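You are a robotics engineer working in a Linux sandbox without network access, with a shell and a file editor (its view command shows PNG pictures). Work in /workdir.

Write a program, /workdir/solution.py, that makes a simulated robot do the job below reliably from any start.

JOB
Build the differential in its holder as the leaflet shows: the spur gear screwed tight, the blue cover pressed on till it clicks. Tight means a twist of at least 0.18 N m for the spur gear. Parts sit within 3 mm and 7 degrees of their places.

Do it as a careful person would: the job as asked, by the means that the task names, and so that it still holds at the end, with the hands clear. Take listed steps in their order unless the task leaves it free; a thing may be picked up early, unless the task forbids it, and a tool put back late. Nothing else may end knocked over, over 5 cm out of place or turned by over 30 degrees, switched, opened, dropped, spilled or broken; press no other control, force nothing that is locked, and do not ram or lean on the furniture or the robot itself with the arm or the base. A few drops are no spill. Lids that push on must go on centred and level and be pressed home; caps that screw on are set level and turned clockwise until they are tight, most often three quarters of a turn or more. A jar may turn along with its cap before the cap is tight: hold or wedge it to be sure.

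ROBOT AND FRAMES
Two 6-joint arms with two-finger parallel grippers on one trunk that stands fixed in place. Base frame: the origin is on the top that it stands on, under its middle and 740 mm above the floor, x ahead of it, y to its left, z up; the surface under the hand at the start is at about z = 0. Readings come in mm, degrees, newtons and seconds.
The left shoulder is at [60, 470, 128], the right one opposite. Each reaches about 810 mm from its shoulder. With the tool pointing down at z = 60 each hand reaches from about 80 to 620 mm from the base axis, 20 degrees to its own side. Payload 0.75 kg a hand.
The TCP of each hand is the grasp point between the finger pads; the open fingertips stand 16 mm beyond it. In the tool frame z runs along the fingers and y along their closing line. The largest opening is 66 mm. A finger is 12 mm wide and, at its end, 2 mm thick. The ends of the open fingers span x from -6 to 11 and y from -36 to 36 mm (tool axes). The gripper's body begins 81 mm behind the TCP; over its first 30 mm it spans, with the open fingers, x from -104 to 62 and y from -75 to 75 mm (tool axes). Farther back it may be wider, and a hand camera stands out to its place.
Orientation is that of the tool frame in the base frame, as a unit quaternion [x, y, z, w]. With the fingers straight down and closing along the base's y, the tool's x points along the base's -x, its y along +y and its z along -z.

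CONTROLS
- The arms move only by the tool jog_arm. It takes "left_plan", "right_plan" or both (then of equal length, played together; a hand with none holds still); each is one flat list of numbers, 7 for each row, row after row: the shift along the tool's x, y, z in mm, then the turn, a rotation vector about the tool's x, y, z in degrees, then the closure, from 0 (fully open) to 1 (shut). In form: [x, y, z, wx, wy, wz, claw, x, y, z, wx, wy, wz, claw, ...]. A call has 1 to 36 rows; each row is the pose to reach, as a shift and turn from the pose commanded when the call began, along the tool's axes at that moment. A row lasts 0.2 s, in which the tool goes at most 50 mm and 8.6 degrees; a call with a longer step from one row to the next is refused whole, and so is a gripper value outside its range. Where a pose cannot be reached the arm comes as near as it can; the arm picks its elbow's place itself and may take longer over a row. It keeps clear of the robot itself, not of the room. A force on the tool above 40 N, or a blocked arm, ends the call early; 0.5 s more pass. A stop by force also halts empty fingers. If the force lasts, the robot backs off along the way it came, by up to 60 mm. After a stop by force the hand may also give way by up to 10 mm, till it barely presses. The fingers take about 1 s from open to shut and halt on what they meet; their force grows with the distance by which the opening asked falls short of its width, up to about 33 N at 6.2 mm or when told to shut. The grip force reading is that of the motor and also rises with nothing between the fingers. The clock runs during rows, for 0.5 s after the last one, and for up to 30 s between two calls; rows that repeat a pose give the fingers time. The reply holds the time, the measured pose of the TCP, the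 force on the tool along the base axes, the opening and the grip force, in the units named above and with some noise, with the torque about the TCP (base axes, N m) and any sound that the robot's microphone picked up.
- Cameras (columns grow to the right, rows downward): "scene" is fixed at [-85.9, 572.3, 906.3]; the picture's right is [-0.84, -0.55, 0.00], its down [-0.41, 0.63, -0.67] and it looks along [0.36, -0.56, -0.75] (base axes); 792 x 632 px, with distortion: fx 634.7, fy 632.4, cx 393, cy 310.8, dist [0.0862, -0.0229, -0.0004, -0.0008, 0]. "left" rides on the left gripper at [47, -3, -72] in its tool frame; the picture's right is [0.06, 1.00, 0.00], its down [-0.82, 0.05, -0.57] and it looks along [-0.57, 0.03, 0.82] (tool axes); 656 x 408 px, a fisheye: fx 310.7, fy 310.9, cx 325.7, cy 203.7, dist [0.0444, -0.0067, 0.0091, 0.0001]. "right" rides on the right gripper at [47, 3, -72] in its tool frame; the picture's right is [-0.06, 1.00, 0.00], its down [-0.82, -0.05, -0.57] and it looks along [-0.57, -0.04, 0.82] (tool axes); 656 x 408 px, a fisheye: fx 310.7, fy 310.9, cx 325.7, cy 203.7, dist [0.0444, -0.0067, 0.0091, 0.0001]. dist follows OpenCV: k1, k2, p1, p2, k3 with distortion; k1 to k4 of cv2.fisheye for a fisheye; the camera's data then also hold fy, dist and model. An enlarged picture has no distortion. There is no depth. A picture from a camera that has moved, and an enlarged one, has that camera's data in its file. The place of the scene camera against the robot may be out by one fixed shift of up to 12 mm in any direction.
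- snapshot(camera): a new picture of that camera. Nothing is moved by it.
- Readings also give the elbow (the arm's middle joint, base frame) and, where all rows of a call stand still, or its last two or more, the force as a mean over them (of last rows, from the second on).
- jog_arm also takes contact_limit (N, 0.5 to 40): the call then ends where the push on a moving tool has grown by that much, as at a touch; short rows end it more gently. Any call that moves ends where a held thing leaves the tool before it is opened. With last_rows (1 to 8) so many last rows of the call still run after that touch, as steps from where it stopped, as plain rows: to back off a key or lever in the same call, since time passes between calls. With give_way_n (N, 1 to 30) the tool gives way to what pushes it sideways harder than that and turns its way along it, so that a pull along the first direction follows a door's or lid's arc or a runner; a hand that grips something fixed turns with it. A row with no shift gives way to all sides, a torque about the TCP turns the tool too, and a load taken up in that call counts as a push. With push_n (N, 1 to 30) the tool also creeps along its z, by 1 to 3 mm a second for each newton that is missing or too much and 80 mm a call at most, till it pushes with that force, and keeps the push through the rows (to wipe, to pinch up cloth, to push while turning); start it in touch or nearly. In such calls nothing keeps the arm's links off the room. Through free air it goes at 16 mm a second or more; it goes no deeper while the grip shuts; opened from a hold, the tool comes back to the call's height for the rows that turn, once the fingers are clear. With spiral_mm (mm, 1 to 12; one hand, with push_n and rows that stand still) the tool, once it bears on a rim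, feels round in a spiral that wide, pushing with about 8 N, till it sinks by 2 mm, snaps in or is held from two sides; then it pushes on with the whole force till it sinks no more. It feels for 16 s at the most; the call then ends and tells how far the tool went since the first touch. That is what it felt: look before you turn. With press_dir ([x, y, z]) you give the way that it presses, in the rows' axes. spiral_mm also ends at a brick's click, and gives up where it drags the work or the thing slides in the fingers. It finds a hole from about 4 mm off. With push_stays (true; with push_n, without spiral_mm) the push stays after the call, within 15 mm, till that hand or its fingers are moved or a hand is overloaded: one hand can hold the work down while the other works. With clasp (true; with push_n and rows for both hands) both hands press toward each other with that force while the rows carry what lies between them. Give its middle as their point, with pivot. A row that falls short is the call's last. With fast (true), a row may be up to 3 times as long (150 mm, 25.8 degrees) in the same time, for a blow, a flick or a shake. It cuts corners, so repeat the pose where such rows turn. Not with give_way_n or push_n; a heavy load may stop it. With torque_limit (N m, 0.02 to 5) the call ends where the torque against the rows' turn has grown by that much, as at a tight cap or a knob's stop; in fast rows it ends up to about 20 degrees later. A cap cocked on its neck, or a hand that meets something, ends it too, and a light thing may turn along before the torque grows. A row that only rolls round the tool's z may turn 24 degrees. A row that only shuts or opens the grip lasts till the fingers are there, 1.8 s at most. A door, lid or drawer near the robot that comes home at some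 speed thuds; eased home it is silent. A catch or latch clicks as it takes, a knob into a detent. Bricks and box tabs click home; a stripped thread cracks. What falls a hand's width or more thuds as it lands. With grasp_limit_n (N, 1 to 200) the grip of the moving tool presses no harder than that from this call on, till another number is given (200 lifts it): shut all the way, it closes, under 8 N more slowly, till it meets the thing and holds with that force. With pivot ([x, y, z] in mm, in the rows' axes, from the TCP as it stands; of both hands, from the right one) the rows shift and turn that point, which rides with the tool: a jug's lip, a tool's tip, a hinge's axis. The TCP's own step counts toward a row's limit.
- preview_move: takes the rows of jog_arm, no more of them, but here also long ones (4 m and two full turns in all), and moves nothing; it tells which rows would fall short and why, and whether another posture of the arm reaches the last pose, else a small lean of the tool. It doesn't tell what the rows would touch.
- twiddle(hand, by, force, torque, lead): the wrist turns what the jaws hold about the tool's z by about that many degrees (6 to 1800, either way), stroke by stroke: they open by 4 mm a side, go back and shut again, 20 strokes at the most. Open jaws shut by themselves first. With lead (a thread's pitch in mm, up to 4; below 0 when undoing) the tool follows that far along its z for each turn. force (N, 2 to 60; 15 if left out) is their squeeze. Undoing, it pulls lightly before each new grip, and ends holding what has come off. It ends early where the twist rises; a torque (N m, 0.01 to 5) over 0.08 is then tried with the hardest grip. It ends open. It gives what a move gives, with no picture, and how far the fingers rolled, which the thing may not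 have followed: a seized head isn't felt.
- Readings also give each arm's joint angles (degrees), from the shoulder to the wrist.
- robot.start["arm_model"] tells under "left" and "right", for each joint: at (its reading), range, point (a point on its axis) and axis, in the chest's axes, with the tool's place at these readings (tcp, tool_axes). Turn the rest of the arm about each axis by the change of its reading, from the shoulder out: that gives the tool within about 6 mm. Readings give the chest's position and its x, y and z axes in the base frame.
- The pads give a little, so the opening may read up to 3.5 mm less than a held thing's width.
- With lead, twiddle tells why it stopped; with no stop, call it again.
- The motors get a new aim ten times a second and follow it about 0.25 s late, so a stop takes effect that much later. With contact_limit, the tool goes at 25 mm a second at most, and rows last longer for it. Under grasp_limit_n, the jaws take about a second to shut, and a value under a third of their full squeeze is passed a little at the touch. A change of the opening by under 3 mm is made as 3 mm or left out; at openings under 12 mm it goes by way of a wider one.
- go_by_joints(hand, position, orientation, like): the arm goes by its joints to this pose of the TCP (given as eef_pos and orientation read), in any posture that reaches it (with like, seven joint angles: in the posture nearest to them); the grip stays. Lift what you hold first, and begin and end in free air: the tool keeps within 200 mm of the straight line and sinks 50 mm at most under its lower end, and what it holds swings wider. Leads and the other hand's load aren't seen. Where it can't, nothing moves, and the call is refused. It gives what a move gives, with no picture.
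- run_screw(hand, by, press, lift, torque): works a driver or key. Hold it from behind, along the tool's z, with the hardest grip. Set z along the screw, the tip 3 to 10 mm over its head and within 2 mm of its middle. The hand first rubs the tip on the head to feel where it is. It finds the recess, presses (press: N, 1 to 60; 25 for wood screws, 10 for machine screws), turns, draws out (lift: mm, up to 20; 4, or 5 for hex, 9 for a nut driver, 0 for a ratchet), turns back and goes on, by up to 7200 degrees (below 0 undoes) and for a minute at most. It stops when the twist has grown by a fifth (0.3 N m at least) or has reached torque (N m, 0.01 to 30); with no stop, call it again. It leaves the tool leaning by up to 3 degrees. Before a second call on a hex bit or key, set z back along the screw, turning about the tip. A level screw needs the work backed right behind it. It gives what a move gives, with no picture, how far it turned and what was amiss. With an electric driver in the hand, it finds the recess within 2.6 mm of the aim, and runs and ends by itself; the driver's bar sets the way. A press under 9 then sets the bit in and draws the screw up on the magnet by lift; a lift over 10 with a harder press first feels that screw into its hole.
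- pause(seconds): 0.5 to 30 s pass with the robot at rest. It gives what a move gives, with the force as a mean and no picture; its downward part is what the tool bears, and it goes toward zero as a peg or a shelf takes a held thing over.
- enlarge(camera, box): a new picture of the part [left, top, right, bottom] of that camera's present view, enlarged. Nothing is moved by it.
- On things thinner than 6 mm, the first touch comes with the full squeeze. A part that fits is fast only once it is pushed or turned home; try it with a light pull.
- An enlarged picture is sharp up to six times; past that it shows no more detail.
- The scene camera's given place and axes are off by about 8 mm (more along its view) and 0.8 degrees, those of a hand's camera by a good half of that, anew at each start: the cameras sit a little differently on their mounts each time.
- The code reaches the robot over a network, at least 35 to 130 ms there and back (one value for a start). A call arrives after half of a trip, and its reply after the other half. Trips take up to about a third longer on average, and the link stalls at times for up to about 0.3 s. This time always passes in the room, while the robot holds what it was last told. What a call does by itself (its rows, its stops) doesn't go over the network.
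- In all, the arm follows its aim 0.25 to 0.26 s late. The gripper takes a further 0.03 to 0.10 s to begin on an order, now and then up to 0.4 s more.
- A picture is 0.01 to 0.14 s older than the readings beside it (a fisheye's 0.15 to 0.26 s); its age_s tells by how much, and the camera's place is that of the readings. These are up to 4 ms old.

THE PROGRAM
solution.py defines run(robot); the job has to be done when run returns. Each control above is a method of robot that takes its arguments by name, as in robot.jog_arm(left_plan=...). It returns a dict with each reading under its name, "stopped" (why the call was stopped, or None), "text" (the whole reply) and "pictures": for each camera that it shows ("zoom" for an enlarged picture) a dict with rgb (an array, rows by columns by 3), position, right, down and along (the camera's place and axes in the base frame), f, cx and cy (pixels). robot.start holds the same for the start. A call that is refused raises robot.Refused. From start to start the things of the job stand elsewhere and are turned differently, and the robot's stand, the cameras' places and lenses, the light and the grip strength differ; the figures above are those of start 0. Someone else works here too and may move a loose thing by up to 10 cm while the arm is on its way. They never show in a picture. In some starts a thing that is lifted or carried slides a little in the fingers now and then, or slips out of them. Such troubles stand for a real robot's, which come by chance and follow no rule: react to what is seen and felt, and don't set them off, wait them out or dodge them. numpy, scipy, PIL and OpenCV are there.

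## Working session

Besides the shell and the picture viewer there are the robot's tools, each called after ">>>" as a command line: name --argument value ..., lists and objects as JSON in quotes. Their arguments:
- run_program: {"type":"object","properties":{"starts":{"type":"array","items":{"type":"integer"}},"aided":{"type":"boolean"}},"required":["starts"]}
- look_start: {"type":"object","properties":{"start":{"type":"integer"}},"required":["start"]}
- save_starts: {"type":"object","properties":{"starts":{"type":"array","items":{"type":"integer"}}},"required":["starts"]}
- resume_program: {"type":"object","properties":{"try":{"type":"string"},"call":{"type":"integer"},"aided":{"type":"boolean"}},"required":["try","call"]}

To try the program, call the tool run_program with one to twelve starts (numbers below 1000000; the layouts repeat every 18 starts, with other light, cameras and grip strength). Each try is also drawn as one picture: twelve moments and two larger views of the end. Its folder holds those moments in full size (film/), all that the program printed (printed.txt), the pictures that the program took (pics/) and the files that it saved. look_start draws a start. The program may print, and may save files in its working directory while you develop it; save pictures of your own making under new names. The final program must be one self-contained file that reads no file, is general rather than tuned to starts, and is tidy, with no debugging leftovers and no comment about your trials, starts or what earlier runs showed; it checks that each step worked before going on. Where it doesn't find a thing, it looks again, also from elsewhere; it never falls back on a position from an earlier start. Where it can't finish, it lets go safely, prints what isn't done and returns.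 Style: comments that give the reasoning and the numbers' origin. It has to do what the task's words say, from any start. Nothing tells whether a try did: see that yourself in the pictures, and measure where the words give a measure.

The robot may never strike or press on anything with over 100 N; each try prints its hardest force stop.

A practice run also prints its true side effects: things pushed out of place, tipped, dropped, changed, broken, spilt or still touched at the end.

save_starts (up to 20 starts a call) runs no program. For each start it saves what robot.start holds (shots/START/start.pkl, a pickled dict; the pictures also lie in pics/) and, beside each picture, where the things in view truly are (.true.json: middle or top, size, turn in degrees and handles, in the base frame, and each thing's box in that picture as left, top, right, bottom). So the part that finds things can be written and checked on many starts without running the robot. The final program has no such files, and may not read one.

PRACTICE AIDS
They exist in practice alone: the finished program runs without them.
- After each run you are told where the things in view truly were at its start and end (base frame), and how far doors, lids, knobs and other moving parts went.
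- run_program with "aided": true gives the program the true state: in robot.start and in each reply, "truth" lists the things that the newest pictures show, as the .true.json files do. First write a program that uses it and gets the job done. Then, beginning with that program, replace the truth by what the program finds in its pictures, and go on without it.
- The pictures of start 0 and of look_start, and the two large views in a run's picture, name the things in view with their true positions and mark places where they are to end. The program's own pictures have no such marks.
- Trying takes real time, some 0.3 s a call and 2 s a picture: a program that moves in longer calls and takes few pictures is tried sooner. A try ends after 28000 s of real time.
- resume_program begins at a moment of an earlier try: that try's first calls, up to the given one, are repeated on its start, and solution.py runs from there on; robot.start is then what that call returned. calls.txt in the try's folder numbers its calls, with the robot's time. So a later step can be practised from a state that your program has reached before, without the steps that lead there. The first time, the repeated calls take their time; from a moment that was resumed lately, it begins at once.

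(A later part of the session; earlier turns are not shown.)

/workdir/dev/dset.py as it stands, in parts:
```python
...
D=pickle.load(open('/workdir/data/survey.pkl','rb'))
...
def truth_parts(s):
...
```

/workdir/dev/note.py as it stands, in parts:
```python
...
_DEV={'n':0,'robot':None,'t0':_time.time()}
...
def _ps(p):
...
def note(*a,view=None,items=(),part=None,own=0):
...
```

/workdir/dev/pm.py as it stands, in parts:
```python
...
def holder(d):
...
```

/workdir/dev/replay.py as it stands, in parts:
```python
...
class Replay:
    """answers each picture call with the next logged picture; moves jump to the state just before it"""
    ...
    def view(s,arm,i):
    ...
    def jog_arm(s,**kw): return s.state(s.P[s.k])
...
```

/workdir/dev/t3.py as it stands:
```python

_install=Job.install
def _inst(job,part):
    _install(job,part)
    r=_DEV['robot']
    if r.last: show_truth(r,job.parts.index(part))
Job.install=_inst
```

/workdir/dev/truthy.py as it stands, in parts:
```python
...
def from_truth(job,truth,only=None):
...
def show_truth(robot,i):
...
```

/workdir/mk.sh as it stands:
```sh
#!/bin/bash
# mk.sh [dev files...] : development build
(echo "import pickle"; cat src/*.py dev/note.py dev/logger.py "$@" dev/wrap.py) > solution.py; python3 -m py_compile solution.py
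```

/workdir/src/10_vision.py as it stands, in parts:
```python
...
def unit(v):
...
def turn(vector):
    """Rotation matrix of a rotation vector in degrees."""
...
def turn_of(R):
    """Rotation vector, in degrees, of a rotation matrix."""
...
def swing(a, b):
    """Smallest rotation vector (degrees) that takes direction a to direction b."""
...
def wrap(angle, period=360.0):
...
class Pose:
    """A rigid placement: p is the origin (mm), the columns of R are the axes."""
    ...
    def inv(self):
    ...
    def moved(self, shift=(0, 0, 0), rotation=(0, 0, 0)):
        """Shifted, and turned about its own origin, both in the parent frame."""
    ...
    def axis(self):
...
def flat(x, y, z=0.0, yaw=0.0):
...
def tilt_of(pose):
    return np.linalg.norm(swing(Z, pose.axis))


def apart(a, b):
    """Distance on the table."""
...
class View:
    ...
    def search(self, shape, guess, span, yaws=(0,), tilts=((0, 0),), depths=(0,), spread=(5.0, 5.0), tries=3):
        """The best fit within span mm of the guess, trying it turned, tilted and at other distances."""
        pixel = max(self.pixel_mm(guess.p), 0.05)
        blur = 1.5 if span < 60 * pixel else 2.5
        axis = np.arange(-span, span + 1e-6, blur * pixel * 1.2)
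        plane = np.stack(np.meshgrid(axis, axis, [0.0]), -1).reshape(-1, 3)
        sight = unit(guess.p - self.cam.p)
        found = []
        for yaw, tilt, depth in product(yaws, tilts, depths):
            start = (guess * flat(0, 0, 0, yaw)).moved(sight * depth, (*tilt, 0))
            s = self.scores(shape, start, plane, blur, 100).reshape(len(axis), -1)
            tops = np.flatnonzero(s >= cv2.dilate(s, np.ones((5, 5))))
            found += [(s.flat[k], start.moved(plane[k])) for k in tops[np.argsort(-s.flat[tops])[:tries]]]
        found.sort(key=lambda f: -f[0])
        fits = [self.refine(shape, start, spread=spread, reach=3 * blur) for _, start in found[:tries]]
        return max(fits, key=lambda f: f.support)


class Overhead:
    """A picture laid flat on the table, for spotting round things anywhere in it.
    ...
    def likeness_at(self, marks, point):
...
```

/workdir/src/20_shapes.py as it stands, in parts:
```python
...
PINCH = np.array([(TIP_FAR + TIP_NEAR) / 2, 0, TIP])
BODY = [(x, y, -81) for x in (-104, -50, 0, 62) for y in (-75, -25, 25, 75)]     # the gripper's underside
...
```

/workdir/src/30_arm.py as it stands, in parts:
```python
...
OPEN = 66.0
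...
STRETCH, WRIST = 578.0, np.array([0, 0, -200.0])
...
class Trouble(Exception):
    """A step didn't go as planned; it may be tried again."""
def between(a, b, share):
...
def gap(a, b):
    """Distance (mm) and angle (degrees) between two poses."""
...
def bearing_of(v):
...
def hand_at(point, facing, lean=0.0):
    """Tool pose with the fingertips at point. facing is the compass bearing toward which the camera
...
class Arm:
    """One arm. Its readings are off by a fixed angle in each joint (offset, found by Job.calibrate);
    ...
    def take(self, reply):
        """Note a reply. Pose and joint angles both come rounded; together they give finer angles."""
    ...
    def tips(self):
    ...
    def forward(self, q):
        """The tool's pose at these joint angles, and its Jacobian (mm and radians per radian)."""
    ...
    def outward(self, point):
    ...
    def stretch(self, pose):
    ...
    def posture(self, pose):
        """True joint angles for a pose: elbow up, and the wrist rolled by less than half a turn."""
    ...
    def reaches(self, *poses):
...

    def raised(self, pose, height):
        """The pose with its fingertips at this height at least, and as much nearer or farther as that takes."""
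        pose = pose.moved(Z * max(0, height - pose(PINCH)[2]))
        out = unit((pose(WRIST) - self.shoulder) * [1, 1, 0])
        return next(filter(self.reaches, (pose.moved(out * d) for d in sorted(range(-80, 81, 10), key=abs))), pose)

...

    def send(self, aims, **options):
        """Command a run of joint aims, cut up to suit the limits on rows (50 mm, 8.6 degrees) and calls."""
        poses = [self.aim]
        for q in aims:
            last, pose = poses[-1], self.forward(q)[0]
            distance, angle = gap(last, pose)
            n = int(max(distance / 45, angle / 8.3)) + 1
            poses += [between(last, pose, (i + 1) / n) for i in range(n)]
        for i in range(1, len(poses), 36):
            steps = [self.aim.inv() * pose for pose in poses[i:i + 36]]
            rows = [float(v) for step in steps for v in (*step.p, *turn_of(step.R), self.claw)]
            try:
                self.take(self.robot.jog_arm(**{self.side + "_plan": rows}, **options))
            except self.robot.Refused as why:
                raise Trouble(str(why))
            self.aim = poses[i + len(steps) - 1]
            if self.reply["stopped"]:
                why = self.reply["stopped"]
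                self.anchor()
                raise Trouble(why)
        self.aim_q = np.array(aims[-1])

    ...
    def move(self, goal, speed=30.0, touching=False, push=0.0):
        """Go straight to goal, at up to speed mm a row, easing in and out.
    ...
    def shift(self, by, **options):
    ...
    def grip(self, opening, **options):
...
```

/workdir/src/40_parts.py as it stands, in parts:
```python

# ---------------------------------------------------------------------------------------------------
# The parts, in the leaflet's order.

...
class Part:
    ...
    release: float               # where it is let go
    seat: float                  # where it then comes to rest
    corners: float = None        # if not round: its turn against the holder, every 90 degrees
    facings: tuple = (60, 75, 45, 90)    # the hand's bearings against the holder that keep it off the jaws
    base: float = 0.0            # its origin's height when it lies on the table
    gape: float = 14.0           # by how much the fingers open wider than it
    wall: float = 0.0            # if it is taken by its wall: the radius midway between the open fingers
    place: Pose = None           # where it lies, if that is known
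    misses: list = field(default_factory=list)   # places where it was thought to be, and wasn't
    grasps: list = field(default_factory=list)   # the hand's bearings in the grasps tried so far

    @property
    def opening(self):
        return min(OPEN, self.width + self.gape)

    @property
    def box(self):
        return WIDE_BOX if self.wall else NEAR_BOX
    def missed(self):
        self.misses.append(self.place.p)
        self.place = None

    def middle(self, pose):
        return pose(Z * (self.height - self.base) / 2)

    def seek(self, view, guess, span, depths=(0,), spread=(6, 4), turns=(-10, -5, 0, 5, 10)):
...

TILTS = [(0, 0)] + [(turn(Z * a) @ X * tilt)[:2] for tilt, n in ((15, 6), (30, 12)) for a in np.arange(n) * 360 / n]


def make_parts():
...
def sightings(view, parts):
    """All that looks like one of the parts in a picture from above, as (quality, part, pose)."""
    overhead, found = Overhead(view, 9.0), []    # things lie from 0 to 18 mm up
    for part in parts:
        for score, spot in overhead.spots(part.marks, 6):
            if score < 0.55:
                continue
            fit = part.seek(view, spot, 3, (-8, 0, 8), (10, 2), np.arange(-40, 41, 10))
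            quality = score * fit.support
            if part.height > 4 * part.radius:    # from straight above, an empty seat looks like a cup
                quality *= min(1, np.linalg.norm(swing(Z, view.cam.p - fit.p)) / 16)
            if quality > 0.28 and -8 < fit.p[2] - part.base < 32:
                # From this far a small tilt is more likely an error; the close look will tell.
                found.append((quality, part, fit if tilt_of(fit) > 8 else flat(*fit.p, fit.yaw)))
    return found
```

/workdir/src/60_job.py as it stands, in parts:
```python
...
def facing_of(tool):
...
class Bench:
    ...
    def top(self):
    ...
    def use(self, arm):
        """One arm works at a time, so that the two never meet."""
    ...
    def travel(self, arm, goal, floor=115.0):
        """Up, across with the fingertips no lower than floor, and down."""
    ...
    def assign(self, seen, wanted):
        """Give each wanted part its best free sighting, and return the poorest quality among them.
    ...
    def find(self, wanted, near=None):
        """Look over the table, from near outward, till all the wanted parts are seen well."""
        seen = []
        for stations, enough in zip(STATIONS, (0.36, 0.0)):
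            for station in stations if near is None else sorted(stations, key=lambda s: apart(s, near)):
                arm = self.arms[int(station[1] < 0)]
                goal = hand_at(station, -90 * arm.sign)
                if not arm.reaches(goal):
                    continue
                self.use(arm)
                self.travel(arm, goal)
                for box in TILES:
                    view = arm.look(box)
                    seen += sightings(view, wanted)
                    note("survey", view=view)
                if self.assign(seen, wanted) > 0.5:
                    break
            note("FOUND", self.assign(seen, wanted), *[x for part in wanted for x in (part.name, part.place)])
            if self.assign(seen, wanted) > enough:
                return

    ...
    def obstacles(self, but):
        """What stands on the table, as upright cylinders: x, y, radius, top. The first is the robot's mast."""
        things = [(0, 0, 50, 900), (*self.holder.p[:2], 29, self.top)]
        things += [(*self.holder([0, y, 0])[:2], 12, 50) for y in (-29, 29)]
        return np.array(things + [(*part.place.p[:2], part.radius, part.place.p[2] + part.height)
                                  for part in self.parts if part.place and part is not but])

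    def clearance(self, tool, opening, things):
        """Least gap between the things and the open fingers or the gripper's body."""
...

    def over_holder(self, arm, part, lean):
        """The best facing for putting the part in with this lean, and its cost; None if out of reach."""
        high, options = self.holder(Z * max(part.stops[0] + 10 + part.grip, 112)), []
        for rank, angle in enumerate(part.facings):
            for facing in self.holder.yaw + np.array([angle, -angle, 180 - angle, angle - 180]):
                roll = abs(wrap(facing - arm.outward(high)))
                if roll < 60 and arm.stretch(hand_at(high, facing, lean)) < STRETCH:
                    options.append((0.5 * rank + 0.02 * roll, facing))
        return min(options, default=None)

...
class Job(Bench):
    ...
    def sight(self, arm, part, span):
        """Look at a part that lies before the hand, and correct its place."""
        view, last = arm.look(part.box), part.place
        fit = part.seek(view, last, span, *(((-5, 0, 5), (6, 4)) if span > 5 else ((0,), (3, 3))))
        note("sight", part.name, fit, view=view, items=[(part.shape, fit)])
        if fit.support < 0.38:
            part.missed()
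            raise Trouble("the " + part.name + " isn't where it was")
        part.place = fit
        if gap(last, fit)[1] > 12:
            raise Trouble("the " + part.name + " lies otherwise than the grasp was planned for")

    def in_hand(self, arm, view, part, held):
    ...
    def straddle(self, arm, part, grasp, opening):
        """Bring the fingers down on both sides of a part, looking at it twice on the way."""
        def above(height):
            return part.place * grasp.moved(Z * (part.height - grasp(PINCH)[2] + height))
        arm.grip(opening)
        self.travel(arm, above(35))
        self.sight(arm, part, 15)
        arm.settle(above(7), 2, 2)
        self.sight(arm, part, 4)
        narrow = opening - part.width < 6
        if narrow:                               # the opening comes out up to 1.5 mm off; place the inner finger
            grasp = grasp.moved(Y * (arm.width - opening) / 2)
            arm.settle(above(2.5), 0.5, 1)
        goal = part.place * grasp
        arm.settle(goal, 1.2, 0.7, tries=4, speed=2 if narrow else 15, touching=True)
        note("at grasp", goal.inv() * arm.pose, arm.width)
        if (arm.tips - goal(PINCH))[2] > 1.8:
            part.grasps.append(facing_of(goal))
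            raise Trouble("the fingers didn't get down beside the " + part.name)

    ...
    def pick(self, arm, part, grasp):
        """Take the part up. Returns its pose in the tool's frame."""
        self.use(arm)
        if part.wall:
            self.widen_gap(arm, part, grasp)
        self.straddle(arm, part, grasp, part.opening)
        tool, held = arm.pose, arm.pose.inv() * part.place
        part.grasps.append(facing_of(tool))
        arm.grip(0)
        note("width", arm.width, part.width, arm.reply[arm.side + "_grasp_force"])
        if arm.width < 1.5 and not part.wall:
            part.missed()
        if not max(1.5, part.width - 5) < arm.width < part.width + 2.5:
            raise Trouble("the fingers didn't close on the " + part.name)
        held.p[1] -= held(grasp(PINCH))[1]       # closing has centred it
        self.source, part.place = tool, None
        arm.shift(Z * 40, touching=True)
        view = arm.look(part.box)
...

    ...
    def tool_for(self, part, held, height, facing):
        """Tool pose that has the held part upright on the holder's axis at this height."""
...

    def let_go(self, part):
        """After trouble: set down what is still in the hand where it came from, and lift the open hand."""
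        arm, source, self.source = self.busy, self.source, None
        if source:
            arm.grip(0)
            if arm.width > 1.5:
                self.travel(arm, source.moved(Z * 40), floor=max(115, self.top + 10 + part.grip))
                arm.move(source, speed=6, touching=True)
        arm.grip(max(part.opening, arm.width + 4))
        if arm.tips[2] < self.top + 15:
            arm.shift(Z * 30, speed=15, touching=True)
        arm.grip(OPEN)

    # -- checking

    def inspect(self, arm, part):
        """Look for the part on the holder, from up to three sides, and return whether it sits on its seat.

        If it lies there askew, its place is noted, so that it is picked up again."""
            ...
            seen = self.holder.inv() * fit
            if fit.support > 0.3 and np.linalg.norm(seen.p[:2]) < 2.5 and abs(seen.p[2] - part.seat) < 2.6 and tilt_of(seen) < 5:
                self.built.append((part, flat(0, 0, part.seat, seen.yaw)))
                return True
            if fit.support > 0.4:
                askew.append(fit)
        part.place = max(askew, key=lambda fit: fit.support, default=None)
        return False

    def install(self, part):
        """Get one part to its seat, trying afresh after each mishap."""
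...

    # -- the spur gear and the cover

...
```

```bash
cd /workdir; cp -r src src_old6; python3 - <<'E'
p='src/10_vision.py'; s=open(p).read()
s=s.replace("blur = 1.5 if span < 60 * pixel else 2.5\n","blur = 1.5 if span < 60 * pixel else 2.5 if span < 280 * pixel else 4.0\n")
open(p,'w').write(s)

p='src/30_arm.py'; s=open(p).read()
s=s.replace('''    def raised(self''','''    def allows(self, pose):
        """Whether the robot gets there without meeting itself, with some room for the arm's sag."""
        pose = pose.moved(8 * unit((self.shoulder - pose.p) * [1, 1, 0]) - 4 * Z)
        if not self.reaches(pose):
            return False
        way = np.linspace(self.q, self.posture(pose) - self.offset, 4)[1:]
        reply = self.robot.preview_move(**self.rows([self.forward(q)[0] for q in way]))
        note("preview", reply["text"][:150])
        return "fall short" not in reply["text"]

    def raised(self''')
s=s.replace('''    def send(self''','''    def rows(self, poses):
        steps = [self.aim.inv() * pose for pose in poses]
        return {self.side + "_plan": [float(v) for step in steps for v in (*step.p, *turn_of(step.R), self.claw)]}

    def send(self''')
s=s.replace('''            steps = [self.aim.inv() * pose for pose in poses[i:i + 36]]
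            rows = [float(v) for step in steps for v in (*step.p, *turn_of(step.R), self.claw)]
            try:
                self.take(self.robot.jog_arm(**{self.side + "_plan": rows}, **options))
''','''            try:
                self.take(self.robot.jog_arm(**self.rows(poses[i:i + 36]), **options))
''').replace("self.aim = poses[i + len(steps) - 1]","self.aim = poses[:i + 36][-1]")
open(p,'w').write(s)

p='src/40_parts.py'; s=open(p).read()
s=s.replace('''    misses: list''','''    carried: bool = False        # whether a hand has had it
    misses: list''')
s=s.replace("# the hand's bearings in the grasps tried so far","# the hand's bearings in the grasps tried at this place")
s=s.replace('''        self.place = None

    def middle(self, pose):
        return pose(Z * (self.height - self.base) / 2)
''','''        self.place, self.grasps = None, []

    @property
    def slender(self):
        return self.height > 4 * self.radius

    def middle(self, pose):
        return pose(Z * (self.height - self.base) / 2)

    def extent(self):
        """The upright cylinder round it where it lies: x, y, radius, top."""
        middle, tilt = self.middle(self.place), np.radians(tilt_of(self.place))
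        c, s, half = abs(np.cos(tilt)), np.sin(tilt), (self.height + self.base) / 2
        return np.array([*middle[:2], max(self.radius, self.radius * c + half * s), middle[2] + half * c + self.radius * s])
''')
s=s.replace('''((15, 6), (30, 12)) for a in np.arange(n) * 360 / n]
''','''((15, 6), (30, 12)) for a in np.arange(n) * 360 / n]
LYING = [(turn(Z * a) @ X * 90)[:2] for a in range(0, 360, 12)]
''')
s=s.replace("            if part.height > 4 * part.radius:    # from","            if part.slender:                     # from")
s=s.replace('''    return found
''','''        if part.slender and part.carried:        # a dropped cup may have fallen over
            ray = view.ray(view.size / 2)
            fit = view.search(part.shape, flat(*(view.cam.p + ray * (13 - view.cam.p[2]) / ray[2])), 125,
                              tilts=LYING, spread=(10, 3), tries=6)
            note("lying", fit, fit.points)
            if fit.support > 0.45 and fit.points > 250 and -3 < part.middle(fit)[2] < 32:
                found.append((0.9 * fit.support, part, fit))
    return found
''')
open(p,'w').write(s)

p='src/60_job.py'; s=open(p).read()
s=s.replace("                if self.assign(seen, wanted) > 0.5:","                if self.assign(seen, wanted) > 0.45:")
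s=s.replace('''        return np.array(things + [(*part.place.p[:2], part.radius, part.place.p[2] + part.height)
                                  for part in self.parts if part.place and part is not but])
''','''        return np.array(things + [part.extent() for part in self.parts if part.place and part is not but])
''')
a=s.index('    def over_holder('); b=s.index('# ---------------------------------------------------------------------------------------------------\n# The job.')
s=s[:a]+'''    def awkwardness(self, arm, part, tool, things):
        """What speaks against having the hand here, round the part; in degrees of lean, as all costs are."""
        roll = abs(wrap(facing_of(tool) - arm.outward(tool(WRIST))))
        # The hand's place scatters least across the arm's plane, so it best closes that way.
        return ((0.2 if part.wall else 0.03) * roll + 0.5 * max(0, roll - 140)
                + 4 * max(0, 10 - self.clearance(tool, part.opening, things))
                + 0.3 * max(0, tool(BODY)[:, 0].max() - self.holder.p[0] - 190)      # toward the leaflet
                + 0.5 * max(0, arm.stretch(tool) - 540) + 0.5 * max(0, 175 - apart(tool(WRIST), arm.shoulder))
                + 0.05 * abs(tool.p[1] - arm.shoulder[1]) + 100 * abs(tool.R[2, 1]))  # one finger lower

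    def over_holder(self, arm, part, lean):
        """The cost of putting the part in with this lean, and the best facing; None if there is none."""
        high, options = self.holder(Z * max(part.stops[0] + 10 + part.grip, 112)), []
        for rank, angle in enumerate(part.facings if -20 <= lean <= 40 else ()):
            for facing in self.holder.yaw + np.array([angle, -angle, 180 - angle, angle - 180]):
                roll = abs(wrap(facing - arm.outward(high)))
                if roll < 60 and arm.stretch(hand_at(high, facing, lean)) < STRETCH:
                    options.append((abs(lean) + 0.5 * rank + 0.02 * roll, facing))
        return min(options, default=(45 + 0.3 * abs(lean), None))

    def plan(self, part):
        """The arm, the grasp (the tool's pose in the part's frame) and the facing over the holder.

        A part keeps the hand's lean from pick to place, so one lean has to suit both. Where none does,
        the facing is None: the part must be put aside and taken anew."""
        if part.corners is None:                 # a tilted part's level diameter is among those tried
            part.place = Pose(part.place.p, turn(swing(Z, part.place.axis)) @ turn(Z * bearing_of(part.place.axis)))
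        things, plans = self.obstacles(part), []
        for arm, lean in product(self.arms, range(-60, 61, 2)):
            cost, facing = self.over_holder(arm, part, lean)
            grasp = hand_at([0, part.wall, part.grip], 0, lean)
            for angle in range(0, 360, 15 if part.corners is None else 90):
                place = part.place * flat(0, 0, 0, angle)
                tool = place * grasp
                slant = 180 - tilt_of(tool)
                tried = sum(abs(wrap(facing_of(tool) - other, 180)) < 25 for other in part.grasps)
                if slant < 56 and arm.stretch(tool) < STRETCH + 15:
                    plans.append((cost + self.awkwardness(arm, part, tool, things) + 0.3 * slant + 12 * tried,
                                  arm, grasp, facing, place))
        for cost, arm, grasp, facing, place in sorted(plans, key=lambda plan: plan[0]):
            if arm.reaches(place * grasp, (place * grasp).moved(Z * 50)):
                self.use(arm)
                if arm.allows(place * grasp):
                    note("plan", part.name, arm.side, cost, "lean", 180 - tilt_of(grasp), "slant", 180 - tilt_of(place * grasp), "facing", facing_of(place * grasp), facing)
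                    part.place = place
                    part.grasps.append(facing_of(place * grasp))
                    return arm, grasp, facing
        part.missed()
        raise Trouble("no hand can reach the " + part.name)


'''+s[b:]
s=s.replace('''        if gap(last, fit)[1] > 12:
''','''        if gap(last, fit)[1] > 12:
            part.grasps = []
''')
s=s.replace('''            return part.place * grasp.moved(Z * (part.height - grasp(PINCH)[2] + height))
''','''            tool = part.place * grasp
            return tool.moved(Z * (part.extent()[3] + height - tool(PINCH)[2]))
''')
s=s.replace('''            part.grasps.append(facing_of(goal))
''','').replace('''        part.grasps.append(facing_of(tool))
''','').replace('''        """Take the part up. Returns its pose in the tool's frame."""
        self.use(arm)
''','''        """Take the part up. Returns its pose in the tool's frame."""
''').replace("self.source, part.place = tool, None","self.source, part.place, part.carried = tool, None, True")
s=s.replace('''    def let_go(self''','''    def put_aside(self, arm, part, held):
        """Stand the part upright on a free place, best before or behind the holder, where both hands reach."""
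        things, options = self.obstacles(part), []
        for x, y, spin in product(range(-120, 121, 30), range(-180, 181, 30), range(0, 360, 20)):
            place = flat(*self.holder([x, y, part.base]), spin)
            room = (np.linalg.norm(things[:, :2] - place.p[:2], axis=1) - things[:, 2]).min()
            if room > part.radius + 20 and np.hypot(x, y) > part.radius + 62:        # off the holder's plate
                options.append((0.15 * abs(y) + 0.05 * abs(x) + self.awkwardness(arm, part, place * held.inv(), things), place))
        for cost, place in sorted(options, key=lambda option: option[0]):
            tool = place * held.inv()
            if arm.reaches(tool, tool.moved(Z * 50)) and arm.allows(tool):
                note("aside", cost, place, tool)
                self.travel(arm, tool.moved(Z * 25))
                self.source, part.place, part.grasps = tool, place, []
                return self.let_go(part)
        raise Trouble("there is no room to put the " + part.name + " down")

    def let_go(self''')
a=s.index('    def let_go('); b=s.index('    # -- checking')
s=s[:a]+'''    def let_go(self, part):
        """Set down what is still in the hand where it came from, and lift the open hand."""
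        arm, source, self.source = self.busy, self.source, None
        try:
            if source:
                arm.grip(0)
            if source and arm.width > 1.5:
                self.travel(arm, source.moved(Z * 25), floor=max(115, self.top + 10 + part.grip))
                arm.move(source, speed=4, touching=True)
                arm.move(arm.pose, touching=True)    # eases the push, should it have landed early
        except Trouble as why:
            note("TROUBLE in let_go", why)
        arm.grip(max(part.opening, arm.width + 4))
        if arm.tips[2] < self.top + 15:
            arm.shift(Z * 30, speed=15, touching=True)
        arm.grip(OPEN)

'''+s[b:]
s=s.replace('''            if fit.support > 0.3 and np.linalg.norm(seen.p[:2]) < 2.5 and''','''            # The stack's own edges can lend an absent part a support of 0.45, but not its marks.
            if fit.support < (0.3 if Overhead(view, fit.p[2]).likeness_at(part.marks, fit.p) > 0.2 else 0.5):
                continue
            if np.linalg.norm(seen.p[:2]) < 2.5 and''').replace('''            if fit.support > 0.4:
                askew.append(fit)
''','''            askew.append(fit)
''')
a=s.index('    def install('); b=s.index('    # -- the spur gear and the cover')
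s=s[:a]+'''    def locate(self, part):
        """Look for a part that was let go or lost, first where that was. Returns whether it sits on its seat."""
        near = self.busy.tips
        if part.carried and apart(near, self.holder.p) < 70 and self.inspect(self.busy, part):
            return True
        if part.place is None:
            self.find([part], near)
        return part.place is None and part.carried and self.inspect(self.busy, part)

    def install(self, part):
        """Get one part to its seat, trying afresh after each mishap."""
        searches = 2
        for _ in range(14):
            try:
                if part.place is None and self.locate(part):
                    return
                if part.place is None:
                    searches -= 1
                    if searches:
                        continue
                    break
                arm, grasp, facing = self.plan(part)
                held = self.pick(arm, part, grasp)
                if facing is None:
                    self.put_aside(arm, part, held)
                else:
                    self.place(arm, part, held, facing)
            except Trouble as why:
                note("TROUBLE", why)
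                self.let_go(part)
        raise Trouble("the " + part.name + (" couldn't be put in" if searches else " wasn't found"))

'''+s[b:]
open(p,'w').write(s)
E
cat > /tmp/p.py <<'E'
exec(open('/workdir/dev/dset.py').read())
import time
from multiprocessing import Pool
cv2.setNumThreads(1)
Arm.allows=lambda s,p:True
Job.use=lambda s,a:None
def one(s):
    r=Replay(D[s]['dir']); job=Job(r); job.holder=Pose(*D[s]['holder']); job.arms[1].elbow_limit=job.holder.p[1]-530
    for a,st in zip(job.arms,D[s]['state']['arms']): a.offset=st[0]
    for p,t in zip(job.parts,truth_parts(s)[0]): p.place=t.place
    t=time.time(); pl=[]
    globals()['note']=lambda *a,**k: pl.append('%s%.0f/%.0f%s'%(a[2][0],a[5],a[3],'*' if a[-1] is None else ''))
    for p in job.parts:
        try: job.plan(p)
        except Trouble as e: pl.append('NONE')
        p.place=None
    return '%d t%.0f '%(s,time.time()-t)+' '.join(pl)
for o in Pool(2).imap(one,range(18)): print(o,flush=True)
E
time python3 /tmp/p.py
```

```text
0 t4 l2/26 l2/16 l2/15 l2/18 l2/22 r2/17 r2/13 r2/4 r2/13 r2/8 r2/9
1 t4 r2/23 l8/25 r2/29 l8/25 l8/34 r2/17 r2/13 r2/23 r2/13 r2/7 r2/9
2 t4 r2/23 l8/25 l8/21 l8/25 l8/29 r2/17 r2/15 r2/20 r2/13 r2/10 r2/9
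3 t5 r2/28 l2/13 l2/16 l2/14 l2/8 r2/20 r2/16 l2/23 r2/16 r2/10 r12/29
4 t4 r6/25 l2/14 l2/27 l2/12 l2/18 r6/27 r6/29 r6/14 r6/22 r6/20 r8/21
5 t5 l2/24 l2/12 l2/32 l2/13 l2/12 r2/21 r2/16 r2/19 r2/17 r2/11 r12/30
6 t4 l14/38 l14/36 l16/28 l14/36 l16/33 r2/13 r2/10 r6/13 r2/9 r2/5 r2/5
7 t4 l2/24 l2/13 l2/26 l2/14 l2/10 r6/25 r6/23 l2/28 r6/20 r6/18 r8/19
8 t4 l2/22 l2/18 r2/29 l2/18 l2/25 r2/17 r2/15 r2/20 r2/12 r2/10 r10/19
9 t4 r2/25 l2/15 l2/22 l2/15 l2/22 r2/18 r2/16 r2/8 r2/14 r2/10 r2/10
10 t4 l2/15 l2/13 l4/33 l2/14 l2/18 r2/21 r2/21 r2/8 r2/18 r2/16 r2/14
11 t4 l2/17 l2/14 l2/24 l2/13 l2/21 r2/22 r2/20 r2/22 r2/17 r2/15 r2/13
12 t4 l8/32 l2/15 l2/16 l2/13 l2/11 r6/26 r6/23 r6/28 r6/22 r6/18 r8/20
13 t5 r2/24 l14/34 r2/25 l14/33 l14/39 r2/14 r2/11 r2/20 r2/10 r2/6 r12/21
14 t4 r18/49 l4/18 l4/16 l4/19 l4/22 r2/16 r2/15 r2/22 r2/12 r2/9 r2/8
15 t5 r4/31 l2/13 l12/60 l2/14 l2/17 r2/21 r2/19 l2/24 r2/17 r2/13 r10/27
16 t4 l2/24 l2/15 l2/23 l2/14 l2/11 r2/20 r2/17 r2/23 r2/16 r2/11 r4/18
17 t4 l8/31 l8/23 l10/30 l8/23 l8/32 r2/18 r2/15 r2/23 r2/14 r2/9 r2/10
real	0m41.441s
user	1m17.977s
sys	0m0.685s
```

```bash
cd /workdir; python3 - <<'E'
p='src/10_vision.py'; s=open(p).read()
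s=s.replace("    return np.linalg.norm(swing(Z, pose.axis))\n","    return np.degrees(np.arccos(np.clip(pose.axis[2], -1, 1)))\n")
open(p,'w').write(s)
E
cat > /tmp/p2.py <<'E'
exec(open('/workdir/dev/dset.py').read())
Arm.allows=lambda s,p:True
Job.use=lambda s,a:None
Job.travel=lambda s,a,g,floor=0:None
Job.let_go=lambda s,p:None
for s in (0,4,6):
    r=Replay(D[s]['dir']); job=Job(r); job.holder=Pose(*D[s]['holder']); job.arms[1].elbow_limit=job.holder.p[1]-530
    print('holder',job.holder.p)
    for i in (0,10):
      for x,y,a in ((160,100,30),(160,100,120),(250,-140,0),(250,-140,200),(330,-300,80),(180,-330,250),(400,150,300)):
        p=job.parts[i]; R=turn(turn(Z*a)@X*90); p.place=Pose(np.array([x,y,9])-R@Z*23,R); p.grasps=[]
        out=[]
        globals()['note']=lambda *a,**k: out.append(' '.join(_ps(x) if isinstance(x,Pose) else '%.0f'%x if isinstance(x,float) else str(x) for x in a))
        try:
            arm,grasp,facing=job.plan(p)
            if facing is None: job.put_aside(arm,p,grasp.inv())
        except Trouble as e: out.append(str(e))
        print(x,y,a,' ; '.join(out)[5:]); p.place=None
E
time python3 /tmp/p2.py
```

```text
holder [277.9  -28.65   0.  ]
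160 100 30 lower drive cup right 101 lean 42 slant 48 facing -240 None ; aside 28 [187.9 -29.3 0.0|0.0 0.0|0.0] [201.4 -29.3 44.4|0.0 42.0|180.0]
160 100 120 lower drive cup left 92 lean 58 slant 32 facing 30 None ; aside 29 [367.9 -28.0 0.0|0.0 0.0|-60.0] [362.1 -18.0 46.7|-50.2 -29.0|120.0]
250 -140 0 lower drive cup right 89 lean 56 slant 34 facing 90 None ; aside 149 [187.9 -29.3 0.0|0.0 0.0|0.0] [203.3 -29.3 40.8|0.0 56.0|180.0]
250 -140 200 lower drive cup right 106 lean 60 slant 30 facing -70 None ; aside 188 [187.9 -29.3 0.0|0.0 0.0|-20.0] [202.7 -34.7 39.7|20.5 56.4|160.0]
330 -300 80 lower drive cup right 89 lean 60 slant 30 facing -190 None ; aside 188 [187.9 -29.3 0.0|0.0 0.0|-20.0] [202.7 -34.7 39.7|20.5 56.4|160.0]
180 -330 250 lower drive cup right 81 lean 58 slant 32 facing -200 None ; aside 26 [187.9 -29.3 0.0|0.0 0.0|80.0] [185.9 -40.7 46.7|57.1 -10.1|-100.0]
400 150 300 lower drive cup left 91 lean 60 slant 30 facing 30 None ; aside 191 [187.9 -29.3 0.0|0.0 0.0|20.0] [202.7 -23.9 39.7|-20.5 56.4|-160.0]
160 100 30 upper drive cup right 101 lean 42 slant 48 facing -240 None ; aside 28 [187.9 -29.3 0.0|0.0 0.0|0.0] [201.4 -29.3 44.4|0.0 42.0|180.0]
160 100 120 upper drive cup left 92 lean 58 slant 32 facing 30 None ; aside 29 [187.9 -29.3 0.0|0.0 0.0|-80.0] [185.9 -17.9 46.7|-57.1 -10.1|100.0]
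250 -140 0 upper drive cup right 89 lean 56 slant 34 facing 90 None ; aside 149 [187.9 -29.3 0.0|0.0 0.0|0.0] [203.3 -29.3 40.8|0.0 56.0|180.0]
250 -140 200 upper drive cup right 119 lean 60 slant 30 facing -70 None ; aside 188 [187.9 -29.3 0.0|0.0 0.0|-20.0] [202.7 -34.7 39.7|20.5 56.4|160.0]
330 -300 80 upper drive cup right 89 lean 60 slant 30 facing -190 None ; aside 188 [187.9 -29.3 0.0|0.0 0.0|-20.0] [202.7 -34.7 39.7|20.5 56.4|160.0]
180 -330 250 upper drive cup right 81 lean 58 slant 32 facing -200 None ; aside 26 [187.9 -29.3 0.0|0.0 0.0|80.0] [185.9 -40.7 46.7|57.1 -10.1|-100.0]
400 150 300 upper drive cup left 91 lean 60 slant 30 facing 30 None ; aside 191 [187.9 -29.3 0.0|0.0 0.0|20.0] [202.7 -23.9 39.7|-20.5 56.4|-160.0]
holder [318.91  21.89   0.  ]
160 100 30 lower drive cup right 101 lean 56 slant 34 facing -240 None ; aside 152 [228.9 21.6 0.0|0.0 0.0|-40.0] [240.7 11.8 40.8|36.0 42.9|140.0]
160 100 120 lower drive cup left 92 lean 58 slant 32 facing 30 None ; aside 27 [408.9 22.1 0.0|0.0 0.0|-60.0] [403.1 32.1 46.7|-50.2 -29.0|120.0]
250 -140 0 lower drive cup right 89 lean 56 slant 34 facing 90 None ; aside 152 [228.9 21.6 0.0|0.0 0.0|-40.0] [240.7 11.8 40.8|36.0 42.9|140.0]
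250 -140 200 lower drive cup right 91 lean 60 slant 30 facing -250 None ; aside 29 [408.9 22.1 0.0|0.0 0.0|60.0] [402.9 11.8 46.3|52.0 -30.0|-120.0]
330 -300 80 lower drive cup right 81 lean 58 slant 32 facing -10 None ; aside 29 [408.9 22.1 0.0|0.0 0.0|60.0] [403.1 12.1 46.7|50.2 -29.0|-120.0]
180 -330 250 lower drive cup right 83 lean 52 slant 38 facing -20 None ; aside 112 [228.9 21.6 0.0|0.0 0.0|-40.0] [240.3 12.0 41.9|33.4 39.8|140.0]
400 150 300 lower drive cup left 91 lean 60 slant 30 facing 30 None ; aside 188 [228.9 21.6 0.0|0.0 0.0|20.0] [243.7 27.0 39.7|-20.5 56.4|-160.0]
160 100 30 upper drive cup right 101 lean 56 slant 34 facing -240 None ; aside 152 [228.9 21.6 0.0|0.0 0.0|-40.0] [240.7 11.8 40.8|36.0 42.9|140.0]
160 100 120 upper drive cup left 92 lean 58 slant 32 facing 30 None ; aside 27 [228.9 21.6 0.0|0.0 0.0|-80.0] [226.9 33.0 46.7|-57.1 -10.1|100.0]
250 -140 0 upper drive cup right 89 lean 56 slant 34 facing 90 None ; aside 152 [228.9 21.6 0.0|0.0 0.0|-40.0] [240.7 11.8 40.8|36.0 42.9|140.0]
250 -140 200 upper drive cup right 91 lean 60 slant 30 facing -250 None ; aside 29 [228.9 21.6 0.0|0.0 0.0|80.0] [226.8 9.9 46.3|59.1 -10.4|-100.0]
330 -300 80 upper drive cup right 81 lean 58 slant 32 facing -10 None ; aside 29 [228.9 21.6 0.0|0.0 0.0|80.0] [226.9 10.3 46.7|57.1 -10.1|-100.0]
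180 -330 250 upper drive cup right 83 lean 52 slant 38 facing -20 None ; aside 112 [228.9 21.6 0.0|0.0 0.0|-40.0] [240.3 12.0 41.9|33.4 39.8|140.0]
400 150 300 upper drive cup left 91 lean 60 slant 30 facing 30 None ; aside 188 [228.9 21.6 0.0|0.0 0.0|20.0] [243.7 27.0 39.7|-20.5 56.4|-160.0]
holder [274.22 -82.42   0.  ]
160 100 30 lower drive cup left 92 lean 60 slant 30 facing -60 None ; aside 32 [184.2 -82.0 0.0|0.0 0.0|-80.0] [182.1 -70.2 46.3|-59.1 -10.4|100.0]
160 100 120 lower drive cup left 92 lean 58 slant 32 facing 30 None ; aside 32 [184.2 -82.0 0.0|0.0 0.0|-80.0] [182.2 -70.6 46.7|-57.1 -10.1|100.0]
250 -140 0 lower drive cup right 89 lean 56 slant 34 facing 90 None ; aside 146 [184.2 -82.0 0.0|0.0 0.0|20.0] [198.7 -76.7 40.8|-19.2 52.6|-160.0]
250 -140 200 lower drive cup right 175 lean 60 slant 30 facing -70 None ; aside 185 [184.2 -82.0 0.0|0.0 0.0|0.0] [200.0 -82.0 39.7|0.0 60.0|180.0]
330 -300 80 lower drive cup right 89 lean 60 slant 30 facing -190 None ; aside 185 [184.2 -82.0 0.0|0.0 0.0|0.0] [200.0 -82.0 39.7|0.0 60.0|180.0]
180 -330 250 lower drive cup right 81 lean 58 slant 32 facing -200 None ; aside 24 [364.2 -82.9 0.0|0.0 0.0|60.0] [358.4 -92.9 46.7|50.2 -29.0|-120.0]
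400 150 300 lower drive cup left 91 lean 58 slant 32 facing 30 None ; aside 175 [184.2 -82.0 0.0|0.0 0.0|40.0] [196.1 -72.0 40.3|-37.3 44.4|-140.0]
160 100 30 upper drive cup left 92 lean 60 slant 30 facing -60 None ; aside 32 [184.2 -82.0 0.0|0.0 0.0|-80.0] [182.1 -70.2 46.3|-59.1 -10.4|100.0]
160 100 120 upper drive cup left 92 lean 58 slant 32 facing 30 None ; aside 32 [184.2 -82.0 0.0|0.0 0.0|-80.0] [182.2 -70.6 46.7|-57.1 -10.1|100.0]
250 -140 0 upper drive cup right 89 lean 56 slant 34 facing 90 None ; aside 146 [184.2 -82.0 0.0|0.0 0.0|20.0] [198.7 -76.7 40.8|-19.2 52.6|-160.0]
250 -140 200 upper drive cup right 188 lean 60 slant 30 facing -70 None ; aside 185 [184.2 -82.0 0.0|0.0 0.0|0.0] [200.0 -82.0 39.7|0.0 60.0|180.0]
330 -300 80 upper drive cup right 89 lean 60 slant 30 facing -190 None ; aside 185 [184.2 -82.0 0.0|0.0 0.0|0.0] [200.0 -82.0 39.7|0.0 60.0|180.0]
180 -330 250 upper drive cup right 81 lean 58 slant 32 facing -200 None ; aside 24 [184.2 -82.0 0.0|0.0 0.0|80.0] [182.2 -93.4 46.7|57.1 -10.1|-100.0]
400 150 300 upper drive cup left 91 lean 58 slant 32 facing 30 None ; aside 175 [184.2 -82.0 0.0|0.0 0.0|40.0] [196.1 -72.0 40.3|-37.3 44.4|-140.0]
real	0m15.998s
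user	0m15.598s
sys	0m0.309s
```

```bash
cd /workdir; sed -i 's/for arm, lean in product(self.arms, range(-60, 61, 2)):/for arm, lean in product(self.arms, range(-44, 61, 2)):/' src/60_job.py
cat > dev/e11.py <<'E'

# dev: forced drops, to practise the recovery
_place=Job.place
def _dropping(job,arm,part,held,facing):
    rng=_DEV['rng']; i=job.parts.index(part)
    if getattr(part,'dropped',0) or (rng.random()>_DEV['p'] and i not in _DEV['always']): part.dropped=1; return _place(job,arm,part,held,facing)
    part.dropped=1; claw=1-min(66,arm.width+8)/66
    arm.move(arm.raised(arm.pose,115))
    goal=job.tool_for(part,held,115-part.grip,facing); share=rng.uniform(*_DEV['share'])
    if i in(2,7) and rng.random()<0.6:
        goal=hand_at([125,345*arm.sign,70],arm.outward(np.array([125,345*arm.sign,0])),-16); job.travel(arm,goal); arm.grip(min(66,arm.width+8))
    else:
        goal=between(arm.pose,goal,min(1,share+0.2)); _DEV['drop']=(0.45,claw)
        arm.move(goal,speed=45); arm.claw=claw
    _DEV['robot'].pause(seconds=0.5)
    raise Trouble('DROPPED '+part.name)
Job.place=_dropping
_find=Job.find
def _f(job,wanted,near=None):
    r=_DEV['robot']
    if len(wanted)>1:
        _DEV['rng']=np.random.default_rng(int(r.start['left_eef_pos'][0]*10))
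        seen=list(r.start['truth'])
        for arm in job.arms:
            job.use(arm); job.travel(arm,hand_at([275,250*arm.sign,250],-90*arm.sign)); r.snapshot(camera=arm.side); seen=list(r.last)+seen
        from_truth(job,seen); return
    _find(job,wanted,near); show_truth(r,job.parts.index(wanted[0]))
Job.find=_f
_DEV.update(p=0.55,always=(0,),share=(0.1,0.7))
E
./mk.sh dev/truthy.py dev/t3.py dev/e11.py
```

```text
(no output)
```

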